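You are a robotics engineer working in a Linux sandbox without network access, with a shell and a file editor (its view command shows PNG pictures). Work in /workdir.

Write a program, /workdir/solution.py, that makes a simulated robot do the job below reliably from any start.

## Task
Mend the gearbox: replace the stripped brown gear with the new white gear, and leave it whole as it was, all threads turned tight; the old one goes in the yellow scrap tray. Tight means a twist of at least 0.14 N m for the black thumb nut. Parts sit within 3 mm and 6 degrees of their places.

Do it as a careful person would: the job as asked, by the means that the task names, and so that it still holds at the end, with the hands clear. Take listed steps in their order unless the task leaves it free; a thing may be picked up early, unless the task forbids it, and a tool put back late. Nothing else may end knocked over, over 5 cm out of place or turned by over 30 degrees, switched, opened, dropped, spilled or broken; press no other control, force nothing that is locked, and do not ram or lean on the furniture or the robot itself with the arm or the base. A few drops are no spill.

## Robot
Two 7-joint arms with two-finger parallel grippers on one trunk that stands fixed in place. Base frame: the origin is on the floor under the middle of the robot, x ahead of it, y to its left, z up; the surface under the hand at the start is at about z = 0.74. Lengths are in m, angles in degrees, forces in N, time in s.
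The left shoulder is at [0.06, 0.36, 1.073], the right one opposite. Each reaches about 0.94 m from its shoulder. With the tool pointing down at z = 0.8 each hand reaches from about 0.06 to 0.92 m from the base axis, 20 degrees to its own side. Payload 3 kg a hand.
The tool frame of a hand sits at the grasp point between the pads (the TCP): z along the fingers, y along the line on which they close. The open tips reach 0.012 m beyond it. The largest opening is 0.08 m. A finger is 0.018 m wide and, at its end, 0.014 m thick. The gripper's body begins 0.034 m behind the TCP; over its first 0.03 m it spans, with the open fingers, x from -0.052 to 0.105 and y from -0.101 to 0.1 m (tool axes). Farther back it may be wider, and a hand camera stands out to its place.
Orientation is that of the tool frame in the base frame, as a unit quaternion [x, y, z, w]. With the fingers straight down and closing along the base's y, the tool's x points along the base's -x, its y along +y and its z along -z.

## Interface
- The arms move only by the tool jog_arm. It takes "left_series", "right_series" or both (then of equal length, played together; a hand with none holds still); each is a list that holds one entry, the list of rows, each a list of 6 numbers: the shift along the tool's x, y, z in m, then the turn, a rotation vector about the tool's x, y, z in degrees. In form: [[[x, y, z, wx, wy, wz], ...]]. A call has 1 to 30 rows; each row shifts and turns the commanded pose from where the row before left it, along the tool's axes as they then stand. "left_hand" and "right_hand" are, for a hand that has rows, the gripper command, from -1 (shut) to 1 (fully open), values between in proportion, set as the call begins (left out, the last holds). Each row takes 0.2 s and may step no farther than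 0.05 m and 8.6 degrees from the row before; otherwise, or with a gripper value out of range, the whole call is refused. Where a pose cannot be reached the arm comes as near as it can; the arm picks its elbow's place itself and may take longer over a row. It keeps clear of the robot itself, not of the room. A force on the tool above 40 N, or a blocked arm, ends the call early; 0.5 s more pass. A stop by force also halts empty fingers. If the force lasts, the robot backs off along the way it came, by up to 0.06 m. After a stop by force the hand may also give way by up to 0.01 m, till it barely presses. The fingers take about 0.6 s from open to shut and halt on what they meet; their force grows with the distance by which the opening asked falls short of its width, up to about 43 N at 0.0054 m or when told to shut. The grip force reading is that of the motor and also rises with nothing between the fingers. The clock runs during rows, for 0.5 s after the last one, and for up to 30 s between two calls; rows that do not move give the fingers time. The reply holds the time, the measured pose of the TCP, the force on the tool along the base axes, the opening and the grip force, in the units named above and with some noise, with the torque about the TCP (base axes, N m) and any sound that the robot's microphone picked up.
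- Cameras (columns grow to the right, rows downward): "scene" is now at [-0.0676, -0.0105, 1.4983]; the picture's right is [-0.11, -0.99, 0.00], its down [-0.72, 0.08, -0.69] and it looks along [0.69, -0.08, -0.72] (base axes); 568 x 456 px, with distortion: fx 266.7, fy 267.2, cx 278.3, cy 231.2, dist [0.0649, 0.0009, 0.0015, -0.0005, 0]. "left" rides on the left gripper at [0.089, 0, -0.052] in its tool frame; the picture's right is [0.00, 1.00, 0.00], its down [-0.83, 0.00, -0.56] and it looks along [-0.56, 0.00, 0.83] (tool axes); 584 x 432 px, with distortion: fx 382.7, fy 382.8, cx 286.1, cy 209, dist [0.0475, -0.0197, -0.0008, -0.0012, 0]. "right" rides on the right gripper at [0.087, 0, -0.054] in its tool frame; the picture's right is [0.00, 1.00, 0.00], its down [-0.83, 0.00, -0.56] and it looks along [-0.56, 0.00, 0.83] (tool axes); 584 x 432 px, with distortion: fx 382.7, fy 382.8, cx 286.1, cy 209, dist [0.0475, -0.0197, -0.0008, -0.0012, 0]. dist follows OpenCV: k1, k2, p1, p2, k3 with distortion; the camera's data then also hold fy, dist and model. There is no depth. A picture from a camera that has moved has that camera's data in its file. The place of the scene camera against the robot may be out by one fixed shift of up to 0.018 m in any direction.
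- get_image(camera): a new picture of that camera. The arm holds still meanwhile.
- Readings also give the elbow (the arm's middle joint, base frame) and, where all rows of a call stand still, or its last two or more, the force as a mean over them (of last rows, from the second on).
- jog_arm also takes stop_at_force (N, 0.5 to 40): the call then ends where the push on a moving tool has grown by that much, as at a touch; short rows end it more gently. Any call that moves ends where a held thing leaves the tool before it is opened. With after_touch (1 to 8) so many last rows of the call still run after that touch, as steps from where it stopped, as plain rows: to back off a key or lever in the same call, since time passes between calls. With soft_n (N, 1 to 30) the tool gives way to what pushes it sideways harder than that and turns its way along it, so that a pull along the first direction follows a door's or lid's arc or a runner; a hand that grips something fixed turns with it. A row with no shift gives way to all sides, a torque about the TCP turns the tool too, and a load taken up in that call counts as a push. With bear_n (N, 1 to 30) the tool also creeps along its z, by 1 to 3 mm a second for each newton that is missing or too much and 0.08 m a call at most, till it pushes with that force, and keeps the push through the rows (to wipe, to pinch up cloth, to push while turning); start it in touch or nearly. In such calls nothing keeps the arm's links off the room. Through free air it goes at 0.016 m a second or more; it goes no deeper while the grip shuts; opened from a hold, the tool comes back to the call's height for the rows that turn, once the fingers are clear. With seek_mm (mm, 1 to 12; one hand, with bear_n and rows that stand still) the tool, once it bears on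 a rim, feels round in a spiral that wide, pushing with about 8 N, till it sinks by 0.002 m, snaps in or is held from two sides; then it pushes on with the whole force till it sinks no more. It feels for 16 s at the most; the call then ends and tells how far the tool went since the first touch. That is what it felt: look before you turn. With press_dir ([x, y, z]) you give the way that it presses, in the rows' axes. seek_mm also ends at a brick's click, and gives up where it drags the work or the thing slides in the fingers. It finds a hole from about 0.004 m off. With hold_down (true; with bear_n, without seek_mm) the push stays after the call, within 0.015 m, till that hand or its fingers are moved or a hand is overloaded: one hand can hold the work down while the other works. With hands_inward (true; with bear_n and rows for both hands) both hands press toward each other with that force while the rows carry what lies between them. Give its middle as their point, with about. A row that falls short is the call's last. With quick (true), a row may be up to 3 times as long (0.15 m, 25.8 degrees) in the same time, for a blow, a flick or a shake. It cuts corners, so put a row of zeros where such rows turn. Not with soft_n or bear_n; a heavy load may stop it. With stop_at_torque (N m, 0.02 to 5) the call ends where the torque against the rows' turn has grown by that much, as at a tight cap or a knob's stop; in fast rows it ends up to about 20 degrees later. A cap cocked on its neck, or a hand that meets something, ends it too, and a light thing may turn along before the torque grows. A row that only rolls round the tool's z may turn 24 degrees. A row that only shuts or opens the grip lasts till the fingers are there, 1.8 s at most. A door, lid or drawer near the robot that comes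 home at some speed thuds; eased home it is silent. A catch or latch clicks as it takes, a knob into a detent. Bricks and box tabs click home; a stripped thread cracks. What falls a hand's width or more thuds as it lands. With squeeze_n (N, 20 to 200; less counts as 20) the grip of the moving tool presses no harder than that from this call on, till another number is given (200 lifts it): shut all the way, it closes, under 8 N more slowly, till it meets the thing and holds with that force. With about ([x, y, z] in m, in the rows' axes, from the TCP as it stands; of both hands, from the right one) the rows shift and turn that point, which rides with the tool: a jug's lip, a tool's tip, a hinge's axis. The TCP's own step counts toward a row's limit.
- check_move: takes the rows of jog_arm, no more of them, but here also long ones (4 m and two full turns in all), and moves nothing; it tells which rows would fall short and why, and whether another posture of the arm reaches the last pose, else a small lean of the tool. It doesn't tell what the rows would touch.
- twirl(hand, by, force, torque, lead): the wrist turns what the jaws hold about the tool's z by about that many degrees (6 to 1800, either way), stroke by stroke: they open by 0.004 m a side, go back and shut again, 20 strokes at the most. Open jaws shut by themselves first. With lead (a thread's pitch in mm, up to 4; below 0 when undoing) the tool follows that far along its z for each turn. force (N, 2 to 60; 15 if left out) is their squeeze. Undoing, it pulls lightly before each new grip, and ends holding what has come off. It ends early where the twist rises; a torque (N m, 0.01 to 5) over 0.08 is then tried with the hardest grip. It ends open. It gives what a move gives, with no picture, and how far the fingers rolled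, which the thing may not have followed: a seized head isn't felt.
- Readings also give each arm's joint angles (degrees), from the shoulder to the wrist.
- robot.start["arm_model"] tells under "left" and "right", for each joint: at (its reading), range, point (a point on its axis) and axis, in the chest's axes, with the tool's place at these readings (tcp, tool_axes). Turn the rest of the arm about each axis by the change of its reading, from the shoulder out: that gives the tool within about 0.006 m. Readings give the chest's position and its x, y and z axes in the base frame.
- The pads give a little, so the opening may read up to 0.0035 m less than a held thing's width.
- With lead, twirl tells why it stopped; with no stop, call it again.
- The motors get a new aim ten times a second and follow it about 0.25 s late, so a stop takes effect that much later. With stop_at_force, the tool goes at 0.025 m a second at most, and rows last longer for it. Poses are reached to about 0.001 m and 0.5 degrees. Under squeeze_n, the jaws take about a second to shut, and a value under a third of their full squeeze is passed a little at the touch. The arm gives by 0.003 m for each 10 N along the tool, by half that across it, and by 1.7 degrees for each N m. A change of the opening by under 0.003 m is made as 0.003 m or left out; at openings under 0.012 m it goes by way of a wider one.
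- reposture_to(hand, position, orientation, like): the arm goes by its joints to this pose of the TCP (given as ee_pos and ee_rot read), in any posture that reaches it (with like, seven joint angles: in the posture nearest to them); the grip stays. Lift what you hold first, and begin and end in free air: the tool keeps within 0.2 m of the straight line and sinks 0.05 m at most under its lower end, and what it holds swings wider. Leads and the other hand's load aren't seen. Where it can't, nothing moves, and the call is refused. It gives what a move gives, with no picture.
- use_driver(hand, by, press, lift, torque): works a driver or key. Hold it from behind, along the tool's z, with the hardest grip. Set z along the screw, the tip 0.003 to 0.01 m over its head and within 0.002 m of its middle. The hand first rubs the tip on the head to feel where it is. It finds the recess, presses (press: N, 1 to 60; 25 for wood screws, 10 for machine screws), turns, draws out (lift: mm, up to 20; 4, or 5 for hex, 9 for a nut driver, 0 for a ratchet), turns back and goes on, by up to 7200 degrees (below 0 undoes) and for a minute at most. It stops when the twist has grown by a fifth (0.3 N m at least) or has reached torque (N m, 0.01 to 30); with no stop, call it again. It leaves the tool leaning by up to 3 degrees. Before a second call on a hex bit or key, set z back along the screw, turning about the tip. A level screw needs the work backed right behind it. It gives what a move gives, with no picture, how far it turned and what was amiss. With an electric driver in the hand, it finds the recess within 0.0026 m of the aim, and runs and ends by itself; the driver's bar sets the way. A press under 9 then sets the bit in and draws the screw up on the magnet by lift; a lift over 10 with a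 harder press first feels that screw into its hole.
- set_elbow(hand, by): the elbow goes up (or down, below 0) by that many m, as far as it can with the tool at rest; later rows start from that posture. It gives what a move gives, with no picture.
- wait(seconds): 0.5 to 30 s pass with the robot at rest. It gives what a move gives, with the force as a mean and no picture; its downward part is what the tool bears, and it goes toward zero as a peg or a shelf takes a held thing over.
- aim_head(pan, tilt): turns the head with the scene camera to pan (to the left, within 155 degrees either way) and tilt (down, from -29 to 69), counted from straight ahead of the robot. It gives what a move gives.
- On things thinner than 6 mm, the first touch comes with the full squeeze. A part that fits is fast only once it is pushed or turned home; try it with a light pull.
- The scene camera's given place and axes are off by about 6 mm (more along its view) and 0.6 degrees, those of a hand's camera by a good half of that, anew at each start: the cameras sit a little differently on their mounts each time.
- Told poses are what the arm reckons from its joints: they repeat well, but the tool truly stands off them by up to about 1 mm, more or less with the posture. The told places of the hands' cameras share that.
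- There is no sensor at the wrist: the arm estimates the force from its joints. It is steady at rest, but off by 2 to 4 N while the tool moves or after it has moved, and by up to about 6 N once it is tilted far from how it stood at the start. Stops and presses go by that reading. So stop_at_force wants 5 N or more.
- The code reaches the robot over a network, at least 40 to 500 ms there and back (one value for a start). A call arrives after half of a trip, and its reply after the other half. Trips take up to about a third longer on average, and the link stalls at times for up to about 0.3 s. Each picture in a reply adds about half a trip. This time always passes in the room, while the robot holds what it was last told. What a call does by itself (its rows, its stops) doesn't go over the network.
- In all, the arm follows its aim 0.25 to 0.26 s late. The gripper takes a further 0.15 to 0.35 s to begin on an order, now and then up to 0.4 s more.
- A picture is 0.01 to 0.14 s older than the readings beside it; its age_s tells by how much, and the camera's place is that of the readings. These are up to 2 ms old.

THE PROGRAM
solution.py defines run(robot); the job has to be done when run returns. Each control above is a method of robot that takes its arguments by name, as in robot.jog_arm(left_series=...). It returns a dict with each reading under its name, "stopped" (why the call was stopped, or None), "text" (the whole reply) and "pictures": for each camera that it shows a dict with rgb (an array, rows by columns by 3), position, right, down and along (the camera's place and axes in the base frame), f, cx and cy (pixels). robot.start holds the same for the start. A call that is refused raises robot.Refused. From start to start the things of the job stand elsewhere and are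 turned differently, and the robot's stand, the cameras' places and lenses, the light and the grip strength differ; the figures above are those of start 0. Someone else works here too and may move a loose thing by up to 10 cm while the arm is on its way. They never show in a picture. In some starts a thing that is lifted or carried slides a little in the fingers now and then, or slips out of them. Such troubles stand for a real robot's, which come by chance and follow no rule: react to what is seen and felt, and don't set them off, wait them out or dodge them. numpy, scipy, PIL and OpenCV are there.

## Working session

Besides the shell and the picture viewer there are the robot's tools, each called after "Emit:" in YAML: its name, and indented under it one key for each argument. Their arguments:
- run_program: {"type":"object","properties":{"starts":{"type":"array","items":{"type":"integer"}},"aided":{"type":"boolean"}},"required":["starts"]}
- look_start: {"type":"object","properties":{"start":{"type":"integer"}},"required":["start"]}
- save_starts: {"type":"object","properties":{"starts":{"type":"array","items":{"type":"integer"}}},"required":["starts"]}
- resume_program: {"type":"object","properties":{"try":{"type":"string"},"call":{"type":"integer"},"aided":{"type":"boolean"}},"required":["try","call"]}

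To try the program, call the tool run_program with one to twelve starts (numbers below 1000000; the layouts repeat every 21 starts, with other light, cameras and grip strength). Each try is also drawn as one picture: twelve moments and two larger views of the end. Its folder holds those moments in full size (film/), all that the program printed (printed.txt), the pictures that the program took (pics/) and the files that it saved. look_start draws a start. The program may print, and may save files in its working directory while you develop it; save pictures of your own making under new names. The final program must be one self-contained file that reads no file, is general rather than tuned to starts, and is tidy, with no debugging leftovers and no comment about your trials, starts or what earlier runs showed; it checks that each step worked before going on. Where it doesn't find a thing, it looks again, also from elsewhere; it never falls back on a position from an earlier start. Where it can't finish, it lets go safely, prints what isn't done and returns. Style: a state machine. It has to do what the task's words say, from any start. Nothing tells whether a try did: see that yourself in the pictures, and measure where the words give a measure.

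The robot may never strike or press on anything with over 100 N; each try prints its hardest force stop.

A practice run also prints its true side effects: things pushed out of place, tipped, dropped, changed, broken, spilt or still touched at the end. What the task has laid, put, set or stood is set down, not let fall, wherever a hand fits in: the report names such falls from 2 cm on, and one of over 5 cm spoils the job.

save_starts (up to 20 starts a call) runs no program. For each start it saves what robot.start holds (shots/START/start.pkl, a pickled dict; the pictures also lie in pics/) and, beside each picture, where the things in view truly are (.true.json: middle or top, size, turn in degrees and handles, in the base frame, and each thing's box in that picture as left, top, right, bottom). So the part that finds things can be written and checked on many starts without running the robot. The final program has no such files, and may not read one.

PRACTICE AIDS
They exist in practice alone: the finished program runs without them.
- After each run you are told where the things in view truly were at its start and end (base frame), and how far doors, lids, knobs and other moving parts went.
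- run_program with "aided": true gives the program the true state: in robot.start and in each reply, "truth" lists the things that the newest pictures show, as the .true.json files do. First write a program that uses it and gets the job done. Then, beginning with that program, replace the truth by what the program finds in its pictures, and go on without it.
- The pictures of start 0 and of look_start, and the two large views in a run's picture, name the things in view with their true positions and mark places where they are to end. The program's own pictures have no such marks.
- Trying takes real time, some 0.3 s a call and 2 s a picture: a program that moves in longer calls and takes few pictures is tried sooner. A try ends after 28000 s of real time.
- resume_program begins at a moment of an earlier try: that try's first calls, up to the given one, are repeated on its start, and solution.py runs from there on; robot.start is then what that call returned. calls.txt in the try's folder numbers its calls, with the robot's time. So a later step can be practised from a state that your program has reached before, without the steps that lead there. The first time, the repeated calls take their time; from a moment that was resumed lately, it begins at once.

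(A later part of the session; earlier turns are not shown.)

```bash
cd /workdir && cat src/3_hand.py src/4_bench.py
```

```text
# ---------------------------------------------------------------------------- the hands

DOWN = turn(y=180)
STILL = [0.0] * 6
FINGER_LENGTH = 12 * MM             # from the TCP to the tips
WRIST_BACK, WRIST_ASIDE = 0.2069, 0.088
ARM_LENGTH = 0.7194                 # from the shoulder to the wrist, with the elbow at its stop
WRIST_TURN = 110.0                  # how far a hand may head away from the line to its shoulder
FAST, GENTLE, GUARDED, CREEP = 0.045, 0.03, 0.005, 0.002     # m a row


class Setback(Exception):
    """A step has not worked out, and may be begun anew."""


class Hand:
    """One arm with its gripper and its camera."""

    def __init__(self, robot, side):
        self.robot, self.side, self.sign = robot, side, 1 if side == "left" else -1
        self.shoulder = np.add(robot.start["chest position"], robot.start["arm_model"][side]["point"][0])
        self.rest = shift(0.42, 0.46 * self.sign, 1.05) @ DOWN
        self.pose, self.opening, self.wrist = np.eye(4), 0.0, 0.0
        self.read(robot.start)
        self.camera_place = inverse(self.pose) @ told_pose(robot.start["pictures"][side])
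        self.mount, self.gearbox = np.eye(4), None   # the camera's error, and the gearbox as this hand reckons it
        self.load, self.hold = None, np.eye(4)      # what it holds, and that thing's pose in the tool frame

    def read(self, reply):
        self.pose = shift(*reply[f"{self.side}_ee_pos"])
        self.pose[:3, :3] = Rotation.from_quat(reply[f"{self.side}_ee_rot"]).as_matrix()
        self.opening = reply[f"{self.side}_width"]
        self.wrist = reply[f"{self.side}_joint angles"][6]
        return reply

    def has_lost_load(self):
        return self.load is not None and self.opening < PARTS[self.load].width - 4 * MM

    def bearing(self, pose):
        """The heading of the line from the shoulder to a pose."""
        x, y = pose[:2, 3] - self.shoulder[:2]
        return np.degrees(np.arctan2(y, x))

    def reach_left(self, tool):
        """How much farther the arm could stretch with the tool at that pose."""
        outward = np.r_[tool[:2, 3] - self.shoulder[:2], 0.0]
        outward -= tool[:3, 2] * (outward @ tool[:3, 2])
        wrist = tool[:3, 3] - WRIST_BACK * tool[:3, 2] - WRIST_ASIDE * outward / np.linalg.norm(outward)
        return ARM_LENGTH - np.linalg.norm(wrist - self.shoulder)

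    def within_reach(self, tool):
        """The pose, drawn towards the shoulder as far as the arm needs."""
        while self.reach_left(tool) < 0.015 and apart(tool, shift(*self.shoulder)) > 0.4:
            tool = shift(*apply(turn(z=self.bearing(tool)), [-0.005, 0, 0])) @ tool
        return tool

    def rows(self, legs):
        """The rows that lead through some legs, each a pose and a pace, turning the way the wrist can."""
        wound = self.bearing(self.pose) + self.sign * self.wrist
        poses, wound = [self.pose], wound + wrap(heading(self.pose) - wound)
        for goal, pace in legs:
            start, final = poses[-1], self.bearing(goal) + wrap(heading(goal) - self.bearing(goal))
            if abs(wrap(final - wound)) < 20:
                final = wound + wrap(final - wound)
            unwound = turn(z=-wound) @ start
            lean = rotation_vector(inverse(unwound) @ turn(z=-final) @ goal)
            way = goal[:3, 3] - start[:3, 3]
            count = int(np.ceil(max(np.linalg.norm(way) / pace, (abs(final - wound) + np.linalg.norm(lean)) / 8.3, 1)))
            for share in np.arange(1, count + 1) / count:
                pose = turn(z=wound + share * (final - wound)) @ unwound @ turn(*share * lean)
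                pose[:3, 3] = start[:3, 3] + share * way
                poses.append(pose)
            wound = final
        steps = [inverse(a) @ b for a, b in zip(poses, poses[1:])]
        return [np.r_[step[:3, 3], rotation_vector(step)].tolist() for step in steps]

    def jog(self, rows, opening=None, **options):
        """Play the rows; return whether all of them were played."""
        if opening is not None:
            options[f"{self.side}_hand"] = float(np.clip(opening / 0.04 - 1, -1, 1))
        for first in range(0, len(rows), 30):
            reply = self.read(self.robot.jog_arm(**{f"{self.side}_series": [rows[first:first + 30]]}, **options))
            if self.has_lost_load():
                raise Setback(f"the {self.load} has slipped out of the fingers")
            if reply["stopped"] or "out of reach" in reply["text"]:
                return False
        return True

    def travel(self, goal, opening=None):
        """Go through free air, first up if the hand is low."""
        pace = GENTLE if self.load else FAST
        for _ in range(3):
            climb = min(goal[2, 3], TABLE + 0.085) - self.pose[2, 3]
            legs = [(raised(self.pose, climb), GENTLE)] if climb > 0.01 else []
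            self.jog(self.rows(legs + [(goal, pace)]) + [STILL], opening)
            if np.linalg.norm(self.pose[:3, 3] - goal[:3, 3]) < 0.01 and abs(wrap(heading(self.pose) - heading(goal))) < 5:
                return
        raise Setback(f"the {self.side} hand does not get where it should")

    def feel(self, *legs, force=8.0):
        """Move through the legs till the tool meets something."""
        return self.jog(self.rows(legs), stop_at_force=force)

    def set_fingers(self, opening):
        self.jog([STILL] * 3, opening)

    def look(self):
        view = View(self.robot.get_image(camera=self.side)["pictures"][self.side], self)
        self.pose = view.tool
        return view

    def twirl(self, **options):
        """Turn what stands between the fingers; return why that stopped, if it did."""
        return self.read(self.robot.twirl(hand=self.side, **options))["stopped"] or ""


# ---------------------------------------------------------------------------- what is known of the table

# How a part is taken: its width at the grip, the opening to come with, and the place between the
# fingertips in its own frame. pin is the height over the table at which its foot meets its shaft
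# or stud, home the height at which it comes to rest there.
Part = namedtuple("Part", "width opening tips pin home")
PARTS = {"nut": Part(20.4 * MM, 32 * MM, shift(z=3 * MM), 54 * MM, 49 * MM),
         "cover": Part(14.2 * MM, 30 * MM, shift(y=15.3 * MM, z=8 * MM), 54 * MM, 38 * MM),
         "green gear": Part(13.3 * MM, 24 * MM, shift(z=16.2 * MM), 43 * MM, 14 * MM),
         "brown gear": Part(12.3 * MM, 24 * MM, shift(z=11 * MM), 43 * MM, 14 * MM),
         "white gear": Part(12.3 * MM, 24 * MM, shift(z=11 * MM), 43 * MM, 14 * MM)}

TRAY_FLOOR = 4 * MM
LEANS = (0, 6, 12, 18)
GRIPPER_BODY = Solid(prism(rectangle(-52, 105, -101, 101, -34), -90))
BODY_POINTS = mesh(np.linspace(-52, 105, 9), np.linspace(-101, 101, 11), -34) * MM
UNFIT = 100.0           # a cost at which a pose must not be used


def grip_on(name, angle, lean):
    """The tool's pose on a part, in the part's frame; a lean about the jaws' line lengthens the reach."""
    tips = raised(PARTS[name].tips, 9 * MM * abs(np.sin(np.radians(lean))))
    return tips @ turn(z=angle) @ DOWN @ turn(y=-lean) @ shift(z=-FINGER_LENGTH)


@lru_cache
def hand_bodies(opening):
    """The open fingers and the gripper's body as solids, and points all over their lower parts."""
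    profile = [(0, 12), (14.5, 12), (14.5, 4), (15, -4), (22, -12), (0, -12), (0, -34), (32, -34)]
    fingers = [Solid([[x, side * (opening / 2 / MM + y), z] for x in (-9, 0, 9) for y, z in part])
               for side in (-1, 1) for part in (profile[:4] + [(0, -4), (7, 12)], profile[3:])]
    return fingers + [GRIPPER_BODY], np.vstack([finger.corners for finger in fingers] + [BODY_POINTS])


class Bench:
    """Where the things stand, which of them are fitted in the gearbox, and where the table is bare."""

    def __init__(self):
        self.scene, self.fitted = {}, ["brown gear", "green gear", "cover", "nut"]
        self.bare = np.zeros(GRID.shape[:2], bool)
        self.clutter = np.zeros(GRID.shape[:2], bool)

    def seat(self, name):
        return self.scene["gearbox"] @ SEATS[name]

    def without(self, *names):
        return {name: pose for name, pose in self.scene.items() if name not in names}

    def place_gearbox(self, pose):
        if "gearbox" in self.scene:
            self.scene = moved(self.scene, ["gearbox"] + self.fitted, pose)
        else:
            self.scene.update({"gearbox": pose}, **{name: pose @ SEATS[name] for name in self.fitted})

    def place(self, name, pose, held=False):
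        """Note where a loose thing is, and from that whether it is fitted."""
        self.scene[name] = pose
        self.fitted = [other for other in self.fitted if other != name]
        if name in PARTS and not held:
            off = inverse(self.seat(name)) @ pose
            level = -3 * MM < off[2, 3] < PARTS[name].home - SEATS[name][2, 3] + 2.5 * MM
            straight = tilt(off) < 5 and (SHAPES[name].is_round or abs(heading(off)) < 5)
            if level and straight and np.linalg.norm(off[:2, 3]) < 2.5 * MM:
                self.fitted.append(name)

    def gearbox_parts(self):
        """The things whose outlines tell where the gearbox is."""
        return ["gearbox"] + [name for name in ("cover", "nut") if name in self.fitted]

    def on_gearbox(self, name):
        relative = inverse(self.scene["gearbox"]) @ self.scene[name]
        corners = apply(relative, SHAPES[name].corners)
        points = np.vstack([corners, corners.mean(axis=0)]) * [1, 1, 0]
        return SHAPES["gearbox"].solids[0].distance(points) < 5 * MM

    def in_tray(self, name):
        x, y, z = (inverse(self.scene["tray"]) @ self.scene[name])[:3, 3]
        return abs(x) < 35 * MM and abs(y) < 25 * MM and z < 10 * MM

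    # ------------------------------------------------------------------------ seeing

    def see_gearbox(self, view):
        """Measure the gearbox anew, about the place at which this hand has first found it."""
        scene = moved(self.scene, ["gearbox"] + self.fitted, view.hand.gearbox)
        outline = measure(view, scene, ["gearbox"], [1.5, 1.5, 0.7, 0.1, 0.1, 0.3], lattice(*level_moves(3, 0.5)), [0])
        seen = outline is not None and len(outline.points) > 80 and outline.quality > 0.55
        self.place_gearbox(outline.pose if seen else view.hand.gearbox)
        return seen

    def best_fit(self, view, name, guesses, spread, moves, turns=None):
        """The outline of a thing that lies best on the view's edges near one of the guesses, if any does."""
        outlines = [measure(view, {**self.scene, name: guess}, [name], spread, moves, turns) for guess in guesses]
        outlines = [outline for outline in outlines if outline and outline.quality > 0.48]
        if name != view.hand.load:
            outlines = [outline for outline in outlines if has_colour(view, {**self.scene, name: outline.pose}, name)]
        return max(outlines, key=lambda outline: outline.quality, default=None)

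    def guesses(self, view, name):
        """The places at which a view shows the colours of a thing."""
        others = self.without(name) if name == "tray" else self.without(name, "tray")
        return [pose for pose, score in spot(view, name, others) if score > 0.4]

    def see(self, view, name):
        """Measure a thing where it was last or wherever its colours show; return whether it is there."""
        spread, outline = [3, 3, 0.7, 0.4, 0.4, 5], None
        if name == "nut" and name in self.fitted:
            outline = self.best_fit(view, name, [raised(self.seat(name), 3 * MM)], [0.5, 0.5, 3, 0.4, 0.4, 5],
                                    lattice(*level_moves(0.5, 0.5), ((0, 0, 1), 4.5, 0.5)))
        elif name in self.scene:
            outline = self.best_fit(view, name, [self.scene[name]], spread, lattice(*level_moves(5, 0.5)))
        if outline is None:
            turns = None if SHAPES[name].is_round else np.arange(-10, 10.1, 1)
            outline = self.best_fit(view, name, self.guesses(view, name), spread, lattice(*level_moves(8, 0.8)), turns)
        if outline:
            self.place(name, outline.pose)
        return outline is not None

    def see_load(self, view):
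        """Measure how the part sits in the fingers, where it may have slid; return whether it shows there."""
        hand, (across, aside, along) = view.hand, view.tool[:3, :3].T
        outline = self.best_fit(view, hand.load, [view.tool @ hand.hold], [1.5, 1.5, 0.6, 0.4, 0.4, 3],
                                lattice((across, 2, 0.5), (aside, 2, 0.5)))
        centred = shift(y=-(hand.hold @ PARTS[hand.load].tips)[1, 3]) @ hand.hold
        slid = self.best_fit(view, hand.load, [view.tool @ turn(y=pitch) @ centred for pitch in range(-15, 16, 5)],
                             [2, 2, 2, 2, 2, 3], lattice((across, 8, 0.5), (along, 8, 0.5)))
        if slid and (outline is None or slid.quality > outline.quality + 0.1):
            outline = slid
        if outline:
            hand.hold = inverse(view.tool) @ outline.pose
        self.place(hand.load, view.tool @ hand.hold, held=True)
        return outline is not None

    def map_table(self, view):
        """Note where the view shows bare wood, and where things that are not known."""
        seen = view.from_above(view.uncovered(self.scene), TABLE) > 0.99
        seen &= np.linalg.norm(GRID - view.eye[:2], axis=-1) < 2 * (view.eye[2] - TABLE)
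        wood = cv2.blur(view.from_above(view.colour("wood"), TABLE), (3, 3)) > 0.4
        self.bare[seen], self.clutter[seen] = wood[seen], ~wood[seen]
        self.clutter &= cv2.erode(self.vacant(view.hand.load), np.ones((9, 9), np.uint8)) > 0

    # ------------------------------------------------------------------------ planning

    def vacant(self, ignored):
        """A mask of the cells over which no known thing stands."""
        mask = np.ones(GRID.shape[:2], np.uint8)
        for name, pose in self.without(ignored).items():
            rows, columns = cells(apply(pose, SHAPES[name].corners))
            cv2.fillConvexPoly(mask, cv2.convexHull(np.c_[columns, rows].astype(np.int32)), 0)
        return mask

    def room(self, name, pose, moves):
        """For each of some level moves of a part from that pose, its distance to other things or the edge."""
        distances = cv2.distanceTransform(self.vacant(name) & self.bare, cv2.DIST_L2, 5) * CELL
        corners = SHAPES[name].corners[::3 if SHAPES[name].is_round else 1]
        footprint = apply(pose, np.vstack([corners * share for share in np.linspace(0, 1, 5)]))
        return distances[cells(np.asarray(moves)[:, None] + footprint[:, :2])].min(axis=1)

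    def clearance(self, tool, opening, ignored):
        """The smallest gap between an open hand at that pose and the table or the known things on it."""
        solids, points = hand_bodies(opening)
        gap = apply(tool, points)[:, 2].min() - TABLE + 4 * MM
        for name, pose in self.without(*ignored).items():
            if apart(pose, tool) < 0.26:
                relative = inverse(pose) @ tool
                theirs, ours = apply(inverse(relative), SHAPES[name].corners), apply(relative, points)
                gap = min([gap] + [solid.distance(theirs) for solid in solids]
                          + [body.distance(ours) for body in SHAPES[name].bodies])
        return gap

    def cost(self, hand, tool, name, ignored=()):
        """How awkward it is for the hand to take or leave a part with its tool at that pose."""
        reach, aside = hand.reach_left(tool), abs(wrap(heading(tool) - hand.bearing(tool)))
        if reach < -0.002 or aside > WRIST_TURN:
            return 2 * UNFIT
        gap = self.clearance(tool, PARTS[name].opening, (name, *ignored))
        points = apply(tool, hand_bodies(PARTS[name].opening)[1])
        crowding = np.mean(self.clutter[cells(points)] * np.clip((TABLE + 0.065 - points[:, 2]) / 0.015, 0, 2))
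        return (UNFIT * (gap < 1.5 * MM) + 0.6 * max(0.0, 7 - gap / MM) + 0.2 * max(0.0, 25 - reach / MM)
                + 20 * crowding + 0.01 * aside + 0.2 * (180 - tilt(tool)))

    def best_pose(self, hand, name, target, hold, ignored=()):
        """The cheapest way to leave a part, held like that, at the target: the cost and the part's pose.

        A round part may be turned about its axis by whole teeth.
        """
        shape = SHAPES[name]
        if not shape.is_round:
            return self.cost(hand, target @ inverse(hold), name, ignored), target
        spins = np.unique(np.round(np.arange(-180, 180, 15.0) / shape.period)) * shape.period
        habit = 0.03 if name == "green gear" else 0.002
        poses = [target @ turn(z=spin) for spin in spins]
        costs = [self.cost(hand, pose @ inverse(hold), name, ignored) + habit * abs(spin) for pose, spin in zip(poses, spins)]
        return min(costs), poses[int(np.argmin(costs))]

    def best_grip(self, hand, name, target=None, ignored=(), leans=LEANS):
        """The cheapest grip on a part where it stands, with regard to its target: the cost and the grip."""
        source, is_round = self.scene[name], SHAPES[name].is_round
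        angles = hand.bearing(source) - heading(source) + np.arange(-100, 101, 10) if is_round else (0, 180)
        best = np.inf, None
        for lean in leans:
            grips = [grip_on(name, angle, lean) for angle in angles]
            costs = np.array([self.cost(hand, source @ grip, name, ignored) for grip in grips])
            for index in np.argsort(costs)[:4]:
                if costs[index] < min(best[0], 2 * UNFIT):
                    later = 0.0 if target is None else self.best_pose(hand, name, target, inverse(grips[index]), ignored)[0]
                    best = min(best, (costs[index] + later, grips[index]), key=lambda item: item[0])
        return best

    def free_spot(self, hand, also=None):
        """A bare place for what the hand holds, which the hand named by also can reach too; or None."""
        name, carried = hand.load, upright(hand.pose @ hand.hold, TABLE)
        if not SHAPES[name].is_round:
            carried = upright(self.seat(name), TABLE)
        places = GRID[::5, ::5][self.bare[::5, ::5]]
        room = self.room(name, carried, places - carried[:2, 3])
        costs = (np.linalg.norm(places - self.scene["gearbox"][:2, 3], axis=1) * 10
                 + 100 * np.maximum(0.04 - room, 0) + UNFIT * (room < 0.018))
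        for user in (hand, also or hand):
            span = np.linalg.norm(places - user.shoulder[:2], axis=1)
            costs += 60 * np.maximum(span - 0.73, 0) + UNFIT * (span > 0.79)
        best = UNFIT, None
        for index in np.argsort(costs)[:60:2]:
            if costs[index] < best[0]:
                cost, pose = self.best_pose(hand, name, shift(*places[index] - carried[:2, 3]) @ carried, hand.hold)
                best = min(best, (costs[index] + cost, pose), key=lambda item: item[0])
        return best[1]
```

```bash
cd /workdir && cat src/5_job.py; cat dev/wrap.py; cat dev/off.py; cat dev/sumlog.sh
```

```text
# ---------------------------------------------------------------------------- the moves of the job

CARRY = 70 * MM         # how high fingertips and loads stay over the table on their way
NUT_PITCH = 1.0         # mm
NUT_TORQUE = 0.25       # N m; well over the twist that counts as tight
STATIONS = [shift(x, y, 1.02) @ turn(z=yaw) @ DOWN @ turn(y=lean) for x, lean, yaw, ys in (
    (0.55, 0, 0, (0.12, -0.12, 0.4, -0.4)), (0.68, 20, 0, (0.15, -0.15)), (0.6, 0, 50, (-0.2,)), (0.6, 0, -50, (0.2,)))
    for y in ys]


def hover(tool):
    """The pose over a grip from which the camera sees the part."""
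    return raised(tool, max(45 * MM, TABLE + CARRY + FINGER_LENGTH - tool[2, 3]))


def at_height(pose, height):
    return raised(pose, TABLE + height - pose[2, 3])


class Worker:
    """Looks for things, takes them and puts them down, with one hand at a time."""

    def __init__(self, robot):
        self.bench = Bench()
        self.hands = [Hand(robot, side) for side in ("left", "right")]
        self.hand = self.hands[0]
        self.first_views = [View(robot.start["pictures"][hand.side], hand) for hand in self.hands]

    def engage(self, hand):
        """Make way for a hand."""
        for other in self.hands:
            if other is not hand and apart(other.pose, other.rest) > 0.02:
                other.travel(other.rest)
        self.hand = hand
        return hand

    def nearest_hand(self, pose):
        return min(self.hands, key=lambda hand: apart(pose, shift(*hand.shoulder)) - 0.05 * (hand is self.hand))

    # ------------------------------------------------------------------------ looking

    def look(self, *names):
        """Take a picture and bring the bench up to date; return whether all the named things show."""
        view, load = self.hand.look(), self.hand.load
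        shown = {load: load and self.bench.see_load(view), "gearbox": self.bench.see_gearbox(view)}
        shown.update({name: self.bench.see(view, name) for name in names if name not in shown})
        self.bench.map_table(view)
        return all(shown[name] for name in names)

    def look_at(self, name, pose):
        """Go to where a thing may be and look for it from near."""
        hand = self.engage(self.nearest_hand(pose))
        distance = 0.14 if name in ("tray", "cover") else 0.11
        tool = shift(*pose[:2, 3], TABLE + distance) @ turn(z=hand.bearing(pose)) @ DOWN
        hand.travel(hand.within_reach(tool), 0.08)
        return self.look(name)

    def overviews(self, near=None):
        """Wide views: first those of the start, or one from over a given place, then from all stations."""
        if near is None:
            yield from self.first_views
            stations = STATIONS
        else:
            over = shift(near[0, 3] - 0.04, near[1, 3], 0.98) @ DOWN
            stations = [over] + sorted(STATIONS, key=lambda station: apart(station, over))
        for station in stations:
            hand = self.engage(self.nearest_hand(station))
            hand.travel(hand.within_reach(station), 0.08)
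            yield hand.look()

    def find(self, name):
        """Search the table for a loose thing."""
        last, tried = self.bench.scene.get(name), []
        if last is not None and self.look_at(name, last):
            return
        for view in self.overviews(last):
            for guess in self.bench.guesses(view, name):
                if sum(apart(guess, other) < 0.03 for other in tried) < 2:
                    tried.append(guess)
                    if self.look_at(name, guess):
                        return
        raise Setback(f"the {name} is nowhere to be seen")

    def find_gearbox(self):
        for view in self.overviews():
            for guess in self.bench.guesses(view, "gearbox"):
                trial = Bench()
                trial.place_gearbox(guess)
                outline = measure(view, trial.scene, trial.gearbox_parts(), [9, 9, 6, 1, 1, 5],
                                  lattice(*level_moves(14, 1.4)), np.arange(-12, 12.1, 1.5))
                if outline and len(outline.points) > 250 and outline.quality > 0.5:
                    self.bench.place_gearbox(upright(outline.pose, TABLE))
                    return
        raise Setback("the gearbox is nowhere to be seen")

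    def calibrate(self, hand):
        """Look at the gearbox from three sides to learn how the hand's camera sits."""
        self.engage(hand)
        hand.mount, outlines = np.eye(4), []
        for yaw, lean in ((0, 22), (-60, 0), (60, 0)):
            box = self.bench.scene["gearbox"]
            middle = shift(*apply(box, [0, 7 * MM, 35 * MM]))
            hand.travel(hand.within_reach(middle @ turn(z=hand.bearing(box) + yaw) @ DOWN @ turn(y=-lean) @ shift(z=-0.09)), 0.08)
            view = hand.look()
            outline = measure(view, self.bench.scene, self.bench.gearbox_parts(), [5, 5, 5, 1, 1, 2],
                              lattice(*level_moves(15, 1), (box[:3, 3] - view.eye, 9, 3)), [0] if outlines else [-1.5, 0, 1.5])
            if outline is None or outline.quality < 0.55:
                raise Setback(f"the {hand.side} camera does not show the gearbox clearly")
            if not outlines:
                self.bench.place_gearbox(upright(outline.pose, TABLE))
            outlines.append(outline)
        hand.gearbox = calibrate(hand, outlines, outlines[0].pose)
        for outline in outlines:
            if not self.bench.see_gearbox(outline.view):
                raise Setback(f"the views of the {hand.side} camera do not agree")
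            self.bench.map_table(outline.view)

    # ------------------------------------------------------------------------ taking

    def choose(self, name, target=None, leans=LEANS):
        """The cost, the hand and the grip of the best way to take a part for a target."""
        options = []
        for hand in self.hands:
            cost, grip = self.bench.best_grip(hand, name, target, ("tray",) if name == "brown gear" else (), leans)
            options.append((cost + (hand is not self.hand), hand, grip))
        return min(options, key=lambda option: option[0])

    def reach_for(self, name, target=None, leans=LEANS):
        """Look at a part from just above and bring the open fingers round it; False if no hand can."""
        for _ in range(4):
            cost, hand, grip = self.choose(name, target, leans)
            if cost >= UNFIT:
                return False
            planned = self.bench.scene[name] @ grip
            self.engage(hand).travel(hover(planned), PARTS[name].opening)
            if not self.look(name):
                self.find(name)
                continue
            tool = self.bench.scene[name] @ grip
            if SHAPES[name].is_round:
                tool = shift(*self.bench.scene[name][:3, 3]) @ turn(z=wrap(heading(planned) - heading(tool))) \
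                    @ shift(*-self.bench.scene[name][:3, 3]) @ tool
            if apart(tool, planned) < 5 * MM and abs(wrap(heading(tool) - heading(planned))) < 5:
                hand.feel((raised(tool, 22 * MM), GUARDED), (tool, GUARDED))
                if np.linalg.norm(hand.pose[:3, 3] - tool[:3, 3]) > 2 * MM:
                    raise Setback(f"the fingers do not get round the {name}")
                return True
        raise Setback(f"the {name} does not stay where it is seen")

    def note_load(self, name):
        self.hand.load, self.hand.hold = name, inverse(self.hand.pose) @ self.bench.scene[name]
        self.bench.place(name, self.bench.scene[name], held=True)

    def lift(self):
        """Raise the load straight up; let go of it if it is caught."""
        hand = self.hand
        for _ in range(2):
            if hand.feel((at_height(hand.pose @ hand.hold, CARRY) @ inverse(hand.hold), GUARDED), force=12):
                return
        if (hand.pose @ hand.hold)[2, 3] < TABLE + CARRY - 10 * MM:
            raise Setback(f"the {self.release()} is caught")

    def take(self, name, target=None, leans=LEANS):
        """Take a part in a grip that suits the target; if no hand has one, move the part nearer first."""
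        if self.hand.load == name:
            return
        if not self.reach_for(name, target, leans):
            if target is None:
                raise Setback(f"no hand can take the {name}")
            self.take(name)
            self.park(min(self.hands, key=lambda hand: apart(target, shift(*hand.shoulder))))
            if not self.reach_for(name, target, leans):
                raise Setback(f"no hand can bring the {name} to its place")
        self.hand.set_fingers(0.0)
        if abs(self.hand.opening - PARTS[name].width) > 1.5 * MM:
            self.hand.set_fingers(PARTS[name].opening)
            raise Setback(f"the fingers have not closed on the {name}")
        self.note_load(name)
        self.lift()

    # ------------------------------------------------------------------------ putting down

    def carry(self, target, height=CARRY):
        self.hand.travel(at_height(target, height) @ inverse(self.hand.hold))

    def lower(self, target, slow_from, tolerance):
        """Lower the load on to the target till it rests; return whether it got there."""
        hand = self.hand
        tool = target @ inverse(hand.hold)
        for _ in range(2):
            legs = [(raised(tool, slow_from), GUARDED)] if hand.pose[2, 3] > tool[2, 3] + slow_from else []
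            hand.feel(*legs, (raised(tool, -4 * MM), CREEP), force=7)
            if hand.pose[2, 3] - tool[2, 3] < tolerance:
                return True
        return False

    def release(self):
        """Open the fingers and go up; return the name of what they held."""
        hand = self.hand
        name, hand.load = hand.load, None
        self.bench.place(name, hand.pose @ hand.hold)
        hand.set_fingers(PARTS[name].opening)
        hand.travel(hover(hand.pose))
        return name

    def release_and_check(self):
        name = self.release()
        if not self.look(name):
            self.find(name)

    def park(self, receiver=None):
        """Stand the load on a bare part of the table, within reach of the receiver too."""
        hand = self.hand
        for _ in range(4):
            target = self.bench.free_spot(hand, receiver)
            if target is None:
                raise Setback(f"there is no free place for the {hand.load}")
            self.carry(target)
            self.look()
            if self.bench.room(hand.load, target, [(0, 0)])[0] > 10 * MM:
                if self.lower(target, 8 * MM, 2.5 * MM):
                    self.release_and_check()
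                    return
                self.lift()
        raise Setback(f"the {hand.load} cannot be stood on the table")

    def put_in_tray(self):
        hand = self.hand
        for _ in range(4):
            tray = self.bench.scene["tray"]
            cost, target = self.bench.best_pose(hand, hand.load, upright(tray, TABLE + TRAY_FLOOR), hand.hold, ("tray",))
            if cost >= UNFIT:
                raise Setback("the tray is out of reach")
            self.carry(target)
            if not self.look("tray"):
                raise Setback("the tray is not where it was")
            if apart(tray, self.bench.scene["tray"]) < 6 * MM:
                if self.lower(target, 8 * MM, 3 * MM):
                    self.release_and_check()
                    return
                self.lift()
        raise Setback(f"the {hand.load} cannot be laid in the tray")

    def put_on_pin(self):
        """Line the load up over its shaft or stud and lower it till it rests."""
        hand, name, part = self.hand, self.hand.load, PARTS[self.hand.load]
        cost, target = self.bench.best_pose(hand, name, self.bench.seat(name), hand.hold)
        if cost >= UNFIT:
            raise Setback(f"the {name} cannot be fitted from this grip")
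        place = inverse(self.bench.scene["gearbox"]) @ target
        self.carry(target)
        self.look()
        for _ in range(4):
            self.carry(self.bench.scene["gearbox"] @ place, part.pin + 5 * MM)
            if not self.look("gearbox", name):
                raise Setback(f"the {name} cannot be lined up by sight")
            target = raised(self.bench.scene["gearbox"] @ place, part.home - SEATS[name][2, 3])
            if self.lower(target, part.pin - part.home + 2 * MM, 2 * MM):
                return
            hand.feel((at_height(hand.pose @ hand.hold, part.pin + 10 * MM) @ inverse(hand.hold), GUARDED), force=12)
        raise Setback(f"the {name} does not go home")

    def recover(self):
        """Get the hand empty and up, and find again what it has lost."""
        hand = self.hand
        if hand.has_lost_load():
            name, hand.load = hand.load, None
            fallen = hand.pose @ hand.hold
            over_seat = apart(fallen, self.bench.seat(name)) < 3 * MM
            self.bench.place(name, at_height(fallen, PARTS[name].home) if over_seat else upright(fallen, TABLE))
            hand.travel(hover(hand.pose))
            self.find(name)
        elif hand.load:
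            self.lift()
            self.park()
        elif hand.pose[2, 3] < TABLE + CARRY:
            hand.travel(hover(hand.pose))


# ---------------------------------------------------------------------------- the state machine

class State(Enum):
    SURVEY = "find the gearbox, the white gear and the tray"
    UNDO_NUT = "undo the thumb nut"
    PARK_NUT = "lay the thumb nut aside"
    PARK_COVER = "take the cover off"
    PARK_GREEN = "take the green gear out"
    SCRAP_BROWN = "put the brown gear in the tray"
    FIT_WHITE = "fit the white gear"
    FIT_GREEN = "fit the green gear"
    FIT_COVER = "put the cover on"
    FIT_NUT = "start the thumb nut on its stud"
    TIGHTEN = "tighten the thumb nut"
    INSPECT = "check the finished work"
    DONE = "done"


ATTEMPTS = 6        # how often a state may be entered


class Job(Worker):
    """Each state has a method of its name, which does that step and returns the next state."""

    def survey(self):
        if any(hand.gearbox is None for hand in self.hands):
            self.bench = Bench()
            self.find_gearbox()
            box = self.bench.scene["gearbox"]
            for hand in sorted(self.hands, key=lambda hand: -apart(box, shift(*hand.shoulder))):
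                self.calibrate(hand)
            for view in self.first_views:
                self.bench.map_table(view)
        self.find("white gear")
        self.find("tray")
        return State.UNDO_NUT

    def twirl_nut(self, **options):
        """Set the fingers round the nut on its stud and turn it for a while; return why that stopped."""
        if not self.reach_for("nut", leans=(0,)):
            raise Setback("no hand can turn the nut")
        if "nut" not in self.bench.fitted:
            raise Setback("the nut is not on its stud")
        return self.hand.twirl(**options)

    def undo_nut(self):
        for _ in range(6):
            if "nut" not in self.bench.fitted:
                return State.PARK_NUT
            if "come off" in self.twirl_nut(by=-1800, lead=-NUT_PITCH, force=30):
                self.bench.scene["nut"] = self.hand.pose @ inverse(grip_on("nut", 0, 0))
                self.note_load("nut")
                self.lift()
        raise Setback("the nut does not come off")

    def clear_away(self, name):
        if self.hand.load == name or self.bench.on_gearbox(name):
            self.take(name)
            self.park()

    def park_nut(self):
        if "nut" in self.bench.fitted:
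            return State.UNDO_NUT
        self.clear_away("nut")
        return State.PARK_COVER

    def park_cover(self):
        self.clear_away("cover")
        return State.PARK_GREEN

    def park_green(self):
        self.clear_away("green gear")
        return State.SCRAP_BROWN

    def scrap_brown(self):
        self.find("tray")
        if not self.bench.in_tray("brown gear"):
            self.take("brown gear", upright(self.bench.scene["tray"], TABLE + TRAY_FLOOR))
            self.put_in_tray()
        return State.FIT_WHITE if self.bench.in_tray("brown gear") else State.SCRAP_BROWN

    def fit(self, name):
        if name not in self.bench.fitted:
            self.take(name, self.bench.seat(name))
            self.put_on_pin()
            self.release_and_check()
        if name not in self.bench.fitted:
            raise Setback(f"the {name} does not sit in its place")

    def fit_white(self):
        self.fit("white gear")
        return State.FIT_GREEN

    def fit_green(self):
        self.fit("green gear")
        return State.FIT_COVER

    def fit_cover(self):
        self.fit("cover")
        return State.FIT_NUT

    def fit_nut(self):
        if "nut" not in self.bench.fitted:
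            self.take("nut", self.bench.seat("nut"), leans=(0,))
            self.put_on_pin()
            self.hand.load = None
            self.bench.place("nut", self.hand.pose @ self.hand.hold)
            self.hand.twirl(by=720, lead=NUT_PITCH, force=25, torque=NUT_TORQUE)
        return State.TIGHTEN

    def tighten(self):
        for _ in range(6):
            if "nut" not in self.bench.fitted:
                return State.FIT_NUT
            if "torque asked for" in self.twirl_nut(by=1800, lead=NUT_PITCH, force=25, torque=NUT_TORQUE):
                self.hand.travel(hover(self.hand.pose))
                if self.look("nut") and self.bench.scene["nut"][2, 3] - self.bench.seat("nut")[2, 3] < 1.8 * MM:
                    return State.INSPECT
        raise Setback("the nut does not come tight on the cover")

    def inspect(self):
        self.find("tray")
        if not (self.look("brown gear") and self.bench.in_tray("brown gear")):
            self.find("brown gear")
        return State.DONE if self.bench.in_tray("brown gear") else State.SCRAP_BROWN

    def withdraw(self):
        """Set down what is still held, right where it is if need be, and take both hands away."""
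        hand = self.hand
        if hand.load and not hand.has_lost_load():
            self.lower(upright(hand.pose @ hand.hold, TABLE), 8 * MM, 2.5 * MM)
            self.release()
        hand.load = None
        self.engage(hand).travel(hand.rest)


def run(robot):
    job, state, entered, upset = Job(robot), State.SURVEY, Counter(), False
    while state is not State.DONE and entered[state] < ATTEMPTS:
        entered[state] += 1
        try:
            if upset:
                job.recover()
            state, upset = getattr(job, state.name.lower())(), False
        except (Setback, robot.Refused) as setback:
            print(f"While trying to {state.value}: {setback}.")
            upset = True
    for ending in [job.recover] * upset + [job.withdraw]:
        try:
            ending()
        except (Setback, robot.Refused) as setback:
            print(f"While clearing up: {setback}.")
    undone = [step.value for step in list(State)[list(State).index(state):-1]]
    print("Not done: " + "; ".join(undone) + "." if undone else "The gearbox is mended.")

# ======== dev logging ========
import pickle as _pk, time as _time, sys as _sys, traceback as _tb
np.set_printoptions(suppress=True, linewidth=220, precision=2)
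_L=open('log.txt','w'); _S={'t':0.0,'n':0,'call':0,'truth':{},'job':None,'state':''}
_KEY={'green gear':'large green gear','white gear':'new white gear','brown gear':'stripped brown gear','cover':'clear gearbox cover','nut':'black thumb nut','tray':'yellow scrap tray'}
def _log(*a): _L.write(f"{_S['t']:6.1f} #{_S['call']:<3d} "+' '.join(str(x) for x in a)+'\n'); _L.flush()
def _vec(T): return np.r_[T[:3,3]*1000,rotation_vector(T)]
def _p(T): return f'({T[0,3]*1000:.1f} {T[1,3]*1000:.1f} {(T[2,3]-TABLE)*1000:.1f} h{heading(T):.1f} t{min(tilt(T),180-tilt(T)):.1f})'
def _t(n):
    t=_S['truth'].get(_KEY.get(n))
    return '' if t is None else f"TRUE({t['centre'][0]*1000:.0f} {t['centre'][1]*1000:.0f} {(t['foot_top_z'][0]-TABLE)*1000:.0f} y{t['yaw']:.0f} t{t['tilt']})"
class _R:
    def __init__(s,r): s._r=r; s.start=r.start; s.Refused=r.Refused
    def __getattr__(s,k):
        f=getattr(s._r,k)
        def g(**kw):
            r=f(**kw); _S['call']+=1; _S['t']=r.get('time_s',_S['t']); _S['last']=r
            if k=='get_image': _S['truth']={t['name']:t for t in r.get('truth') or []}; return r
            side=kw.get('hand') or ('left' if 'left_series' in kw else 'right')
            extra=[l for l in r['text'].split('\n') if not l.startswith(('left_','right_','chest','head','time_s','stops so','stopped','truth','left joints','right joints'))]
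            o={a:(len(b[0]) if a.endswith('series') else round(b,2) if isinstance(b,float) else b) for a,b in kw.items()}
            p=r[side+'_ee_pos']
            _log('   ',k,' '.join(f'{a}={b}' for a,b in o.items()),f"-> {p[0]*1000:.1f} {p[1]*1000:.1f} {(p[2]-TABLE)*1000:.1f} w={r[side+'_width']*1000:.1f} f={r[side+'_wrist_force']} j7={r[side+'_joint angles'][6]}",('STOP '+r['stopped'][:95]) if r['stopped'] else '',str(extra)[:260] if extra else '')
            return r
        return g
def _trace(cls,name,show=None):
    f=getattr(cls,name)
    def g(self,*a,**k):
        t0=_time.process_time(); r=f(self,*a,**k)
        if show: show(self,r,_time.process_time()-t0,*a,**k)
        return r
    setattr(cls,name,g)
def _look(h,v,dt):
    _S['n']+=1; j=_S['job']
    ok,png=cv2.imencode('.png',v.rgb.astype(np.uint8))
    _pk.dump(dict(png=png,focal=v.focal,centre=v.centre,dist=v.distortion,told=v.told,opening=v.opening,side=h.side,mount=h.mount,camera_place=h.camera_place,gearbox=h.gearbox,load=h.load,hold=h.hold,scene=dict(j.bench.scene),fitted=list(j.bench.fitted),truth=_S['truth'],state=_S['state'],t=_S['t']),open(f"v{_S['n']:03d}.pkl",'wb'))
    _log(f"  LOOK v{_S['n']:03d}",h.side,_p(v.tool),'load',h.load)
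_trace(Hand,'look',_look)
_measure=measure
def measure(view,scene,names,*a,**k):
    o=_measure(view,scene,names,*a,**k)
    if o is not None and o.quality>0.4: _log('      measure',names[0],len(o.points),f'q={o.quality:.2f}',_p(o.pose),'from',_p(scene[names[0]]),_t(names[0]))
    return o
_trace(Bench,'see',lambda b,r,dt,v,n:_log('    see',n,r,b.fitted,f'{dt:.1f}s'))
_trace(Bench,'see_load',lambda b,r,dt,v:_log('    see_load',r,_vec(inverse(DOWN)@v.hand.hold)[:3],f'tilt {180-tilt(v.hand.hold):.1f}',f'{dt:.1f}s'))
_trace(Bench,'free_spot',lambda b,r,dt,*a:_log('  free_spot',None if r is None else _p(r),f'{dt:.1f}s'))
_trace(Worker,'choose',lambda w,r,dt,n,*a,**k:_log('  choose',n,f'{r[0]:.1f}',r[1].side,None if r[2] is None else _p(w.bench.scene[n]@r[2]),f'{dt:.1f}s'))
_trace(Worker,'calibrate',lambda w,r,dt,h:_log('  calibrated',h.side,_vec(h.mount),_p(h.gearbox),f'{dt:.1f}s'))
_trace(Worker,'lower',lambda w,r,dt,t,*a:_log('  lower',r,'off',(w.hand.pose@w.hand.hold-t)[:3,3]*1000))
def _state(name):
    f=getattr(Job,name)
    def g(self):
        _S['state']=name; _S['job']=self; _log('STATE',name)
        _pk.dump(dict(bench=self.bench.__dict__,hand=self.hand.side,hands=[{k:v for k,v in h.__dict__.items() if k!='robot'} for h in self.hands]),open(f"s_{_S['call']:03d}_{name}.pkl",'wb'))
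        try: return f(self)
        except Exception as e: _log('!!! EXC',repr(e)); raise
    setattr(Job,name,g)
for _n in [s.name.lower() for s in State][:-1]+['recover','withdraw']: _state(_n)
_run=run
def run(robot):
    try: _run(_R(robot))
    except Exception: _log(_tb.format_exc()); raise
    print('t',_S['t'])
"""offline helpers"""
import glob,pickle,json,time,sys,types
src=''.join(open(f).read() for f in sorted(glob.glob('/workdir/src/[0-9]*.py')))
exec(compile(src,'src','exec'))
np.set_printoptions(suppress=True,linewidth=200,precision=2)
def fake(side='left'): return types.SimpleNamespace(mount=np.eye(4),side=side,pose=np.eye(4),opening=0.08)
def place(s,side):
    d=pickle.load(open(f'/workdir/shots/{s}/start.pkl','rb')); T=shift(*d[side+'_ee_pos']); T[:3,:3]=Rotation.from_quat(d[side+'_ee_rot']).as_matrix()
    return inverse(T)@told_pose(d['pictures'][side])
def load(f,h):
    if not hasattr(h,'camera_place'): h.camera_place=place(int(f.split('_start')[1].split('/')[0]),h.side)
    d=pickle.load(open(f,'rb')); h.pose=shift(*d['p']); h.pose[:3,:3]=d['R']; h.opening=d['w']
    v=View(d['P'],h); v.truth={t['name']:t for t in d.get('truth') or []}; v.name=f; return v
def start_view(s,side,h=None):
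    h=h or fake(side); d=pickle.load(open(f'/workdir/shots/{s}/start.pkl','rb'))
    h.pose=shift(*d[side+'_ee_pos']); h.pose[:3,:3]=Rotation.from_quat(d[side+'_ee_rot']).as_matrix(); h.opening=d[side+'_width']
    h.camera_place=place(s,side); v=View(d['pictures'][side],h); v.name=f'{s}{side}'; return v
def start_truth(s):
    T={}
    for f in glob.glob(f'/workdir/shots/{s}/pics/*.true.json'):
        for t in json.load(open(f))['things']: T[t['name']]=t
    return T
def closed(box,names=('green gear','brown gear','cover','nut')): return {'gearbox':box,**{n:box@SEATS[n] for n in names}}
def vec(T): return np.r_[T[:3,3]*1000,rotation_vector(T)]
def draw(v,outs,k=2):
    img=cv2.resize(v.rgb[...,::-1],None,fx=k,fy=k,interpolation=cv2.INTER_CUBIC); img=(255*(img.clip(0,255)/255.)**0.7).astype(np.uint8)
    for o in outs:
        if o is None: continue
        uv=o.project(o.pose)[0]; ok=(o.weights>0.1)&(abs(o.misses(o.pose))<0.8)
        for u,g in zip(uv,ok): cv2.circle(img,tuple(np.round(((u+0.5)*k-0.5)*8).astype(int)),8,(0,0,255) if g else (255,0,0),-1,cv2.LINE_AA,3)
    return img
KEY={'green gear':'large green gear','white gear':'new white gear','brown gear':'stripped brown gear','cover':'clear gearbox cover','nut':'black thumb nut','tray':'yellow scrap tray'}
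def logged(f):
    """a view saved by wrap.py, with its bench"""
    d=pickle.load(open(f,'rb'))
    h=types.SimpleNamespace(**{k:d[k] for k in ('side','mount','camera_place','gearbox','load','hold','opening')})
    P=dict(rgb=cv2.imdecode(d['png'],1),f=d['focal'][0],fy=d['focal'][1],cx=d['centre'][0],cy=d['centre'][1],dist=d['dist'],position=d['told'][:3,3],right=d['told'][:3,0],down=d['told'][:3,1],along=d['told'][:3,2])
    v=View(P,h); h.pose=v.tool; v.truth=d['truth']; v.name=f; v.state=d['state']; v.t=d['t']
    b=Bench(); b.scene=d['scene']; b.fitted=d['fitted']
    if h.load: b.scene[h.load]=v.tool@h.hold
    v.bench=b; return v
def crop(v,o,k=4,w=420,h=420):
    c=(o.project(o.pose)[0].mean(0)*k).astype(int); im=cv2.copyMakeBorder(draw(v,[o],k),600,600,600,600,0)
    return im[max(0,c[1]+600-h//2):c[1]+600+h//2,max(0,c[0]+600-w//2):c[0]+600+w//2]
def sheet(tiles,n,out='/workdir/tmp/a.png'):
    tiles=[cv2.resize(t,tiles[0].shape[1::-1]) for t in tiles]; tiles=tiles+[tiles[0]*0]*(-len(tiles)%n)
    cv2.imwrite(out,np.vstack([np.hstack(tiles[i:i+n]) for i in range(0,len(tiles),n)]))
#!/bin/bash
for d in "$@"; do echo "== $d"; grep -E "twirl hand=[a-z]* by=[0-9]|lower False|EXC|see_load False|see .* False|reach" $d/log.txt | sed -e 's/ lead=1.0 force=25//' -e "s/'stops.*//" | cut -c1-210; done
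```

```bash
cd /workdir && ls runs | tail -20; nproc; grep -n -B22 -A12 "cannot be lined" runs/014_start19/log.txt | cut -c1-230
```

```text
011_start2
011_start3
011_start4
011_start7
012_start0
012_start1
012_start12
012_start7
013_start0
013_start1
013_start12
013_start7
014_start0
014_start1
014_start12
014_start16
014_start18
014_start19
014_start4
014_start7
2
313- 421.0 #125     jog_arm left_series=5 -> 734.7 -21.9 85.4 w=19.9 f=[-1.9, 1.5, 0.1] j7=1.5  
314- 421.0 #126   LOOK v040 left (734.3 -22.0 85.5 h-31.1 t0.3) load nut
315- 421.0 #126       measure nut 64 q=0.66 (734.0 -21.8 70.5 h0.4 t0.2) from (732.8 -22.3 70.4 h0.2 t0.3) TRUE(734 -21 71 y-30 t0)
316- 421.0 #126       measure nut 59 q=0.41 (739.0 -24.1 67.4 h-6.8 t15.0) from (736.8 -23.4 70.6 h-0.7 t14.9) TRUE(734 -21 71 y-30 t0)
317- 421.0 #126       measure nut 60 q=0.47 (736.6 -23.5 68.8 h2.5 t10.1) from (735.7 -22.7 70.4 h-0.2 t9.9) TRUE(734 -21 71 y-30 t0)
318- 421.0 #126       measure nut 64 q=0.62 (734.8 -22.2 70.1 h-0.1 t1.7) from (734.6 -22.0 70.3 h0.1 t4.9) TRUE(734 -21 71 y-30 t0)
319- 421.0 #126       measure nut 64 q=0.72 (734.3 -21.9 70.4 h0.2 t0.4) from (733.4 -21.4 70.4 h0.2 t0.3) TRUE(734 -21 71 y-30 t0)
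320- 421.0 #126       measure nut 64 q=0.52 (733.3 -21.3 70.8 h3.3 t3.5) from (732.3 -20.7 70.5 h0.1 t5.1) TRUE(734 -21 71 y-30 t0)
321- 421.0 #126       measure nut 66 q=0.50 (737.1 -23.6 66.5 h-0.4 t8.0) from (731.2 -20.0 70.8 h-0.2 t10.1) TRUE(734 -21 71 y-30 t0)
322- 421.0 #126       measure nut 67 q=0.43 (733.2 -20.8 75.7 h5.7 t15.7) from (730.1 -19.4 71.2 h-0.7 t15.1) TRUE(734 -21 71 y-30 t0)
323- 421.0 #126     see_load True [ -0.27  -0.09 -14.96] tilt 0.2 0.5s
324- 421.0 #126       measure gearbox 131 q=0.66 (733.9 21.3 0.1 h0.1 t0.1) from (734.6 21.3 -0.2 h0.2 t0.1) 
325- 422.8 #127     jog_arm left_series=2 -> 734.7 -21.7 74.5 w=19.9 f=[-1.5, 1.7, -0.7] j7=0.8  
326- 422.8 #128   LOOK v041 left (734.3 -21.8 74.8 h-31.7 t0.2) load nut
327- 422.8 #128       measure nut 64 q=0.62 (733.8 -21.8 59.9 h-2.0 t0.4) from (734.0 -21.8 59.9 h-0.1 t0.3) TRUE(734 -21 60 y-31 t0)
328- 422.8 #128       measure nut 60 q=0.43 (736.6 -23.3 58.2 h-2.1 t10.6) from (736.2 -23.1 60.0 h-0.5 t10.2) TRUE(734 -21 60 y-31 t0)
329- 422.8 #128       measure nut 64 q=0.59 (735.1 -22.4 59.1 h0.0 t2.2) from (735.1 -22.4 59.9 h-0.2 t5.2) TRUE(734 -21 60 y-31 t0)
330- 422.8 #128       measure nut 64 q=0.66 (734.4 -22.0 59.5 h-0.3 t0.6) from (734.0 -21.7 59.9 h-0.1 t0.3) TRUE(734 -21 60 y-31 t0)
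331- 422.8 #128       measure nut 66 q=0.47 (734.2 -22.0 59.2 h-0.1 t4.3) from (732.9 -21.0 59.9 h-0.2 t4.8) TRUE(734 -21 60 y-31 t0)
332- 422.8 #128       measure nut 66 q=0.52 (737.3 -23.9 55.7 h-0.1 t7.6) from (731.8 -20.3 60.1 h-0.5 t9.8) TRUE(734 -21 60 y-31 t0)
333- 422.8 #128     see_load True [ -0.41  -0.16 -14.88] tilt 0.3 0.6s
334- 422.8 #128       measure gearbox 135 q=0.54 (733.8 21.1 0.5 h0.0 t0.1) from (734.6 21.3 -0.2 h0.2 t0.1) 
335: 422.8 #128 !!! EXC Setback('the nut cannot be lined up by sight')
336- 422.8 #128 STATE recover
337- 425.0 #129     jog_arm left_series=3 stop_at_force=12 -> 734.8 -21.7 84.2 w=19.9 f=[-0.4, 0.9, -0.1] j7=0.8  
338- 425.0 #129   free_spot (630.0 90.0 0.0 h-1.9 t0.0) 0.5s
339- 427.6 #130     jog_arm left_series=7 -> 631.2 89.7 85.6 w=19.9 f=[0.4, 0.9, -1.2] j7=-1.6  
340- 427.6 #131   LOOK v042 left (630.9 89.6 85.4 h-31.6 t0.4) load nut
341- 427.6 #131       measure nut 64 q=0.75 (630.4 89.8 70.6 h-0.1 t0.1) from (630.4 89.7 70.5 h-2.0 t0.1) TRUE(631 90 71 y-31 t0)
342- 427.6 #131       measure nut 58 q=0.43 (635.0 87.0 67.5 h0.1 t14.8) from (633.7 87.8 70.9 h-2.8 t14.9) TRUE(631 90 71 y-31 t0)
343- 427.6 #131       measure nut 64 q=0.52 (633.0 88.1 68.8 h0.6 t2.3) from (631.6 89.2 70.6 h-2.1 t4.9) TRUE(631 90 71 y-31 t0)
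344- 427.6 #131       measure nut 64 q=0.72 (630.7 89.7 70.3 h0.2 t0.7) from (630.5 89.9 70.5 h-2.0 t0.1) TRUE(631 90 71 y-31 t0)
345- 427.6 #131       measure nut 64 q=0.53 (629.6 90.4 71.0 h1.5 t3.5) from (629.3 90.6 70.6 h-2.1 t5.1) TRUE(631 90 71 y-31 t0)
346- 427.6 #131       measure nut 68 q=0.44 (634.7 87.4 65.1 h3.6 t10.0) from (628.3 91.2 70.9 h-2.4 t10.1) TRUE(631 90 71 y-31 t0)
347- 427.6 #131     see_load True [ -0.44  -0.13 -14.84] tilt 0.4 0.5s
```

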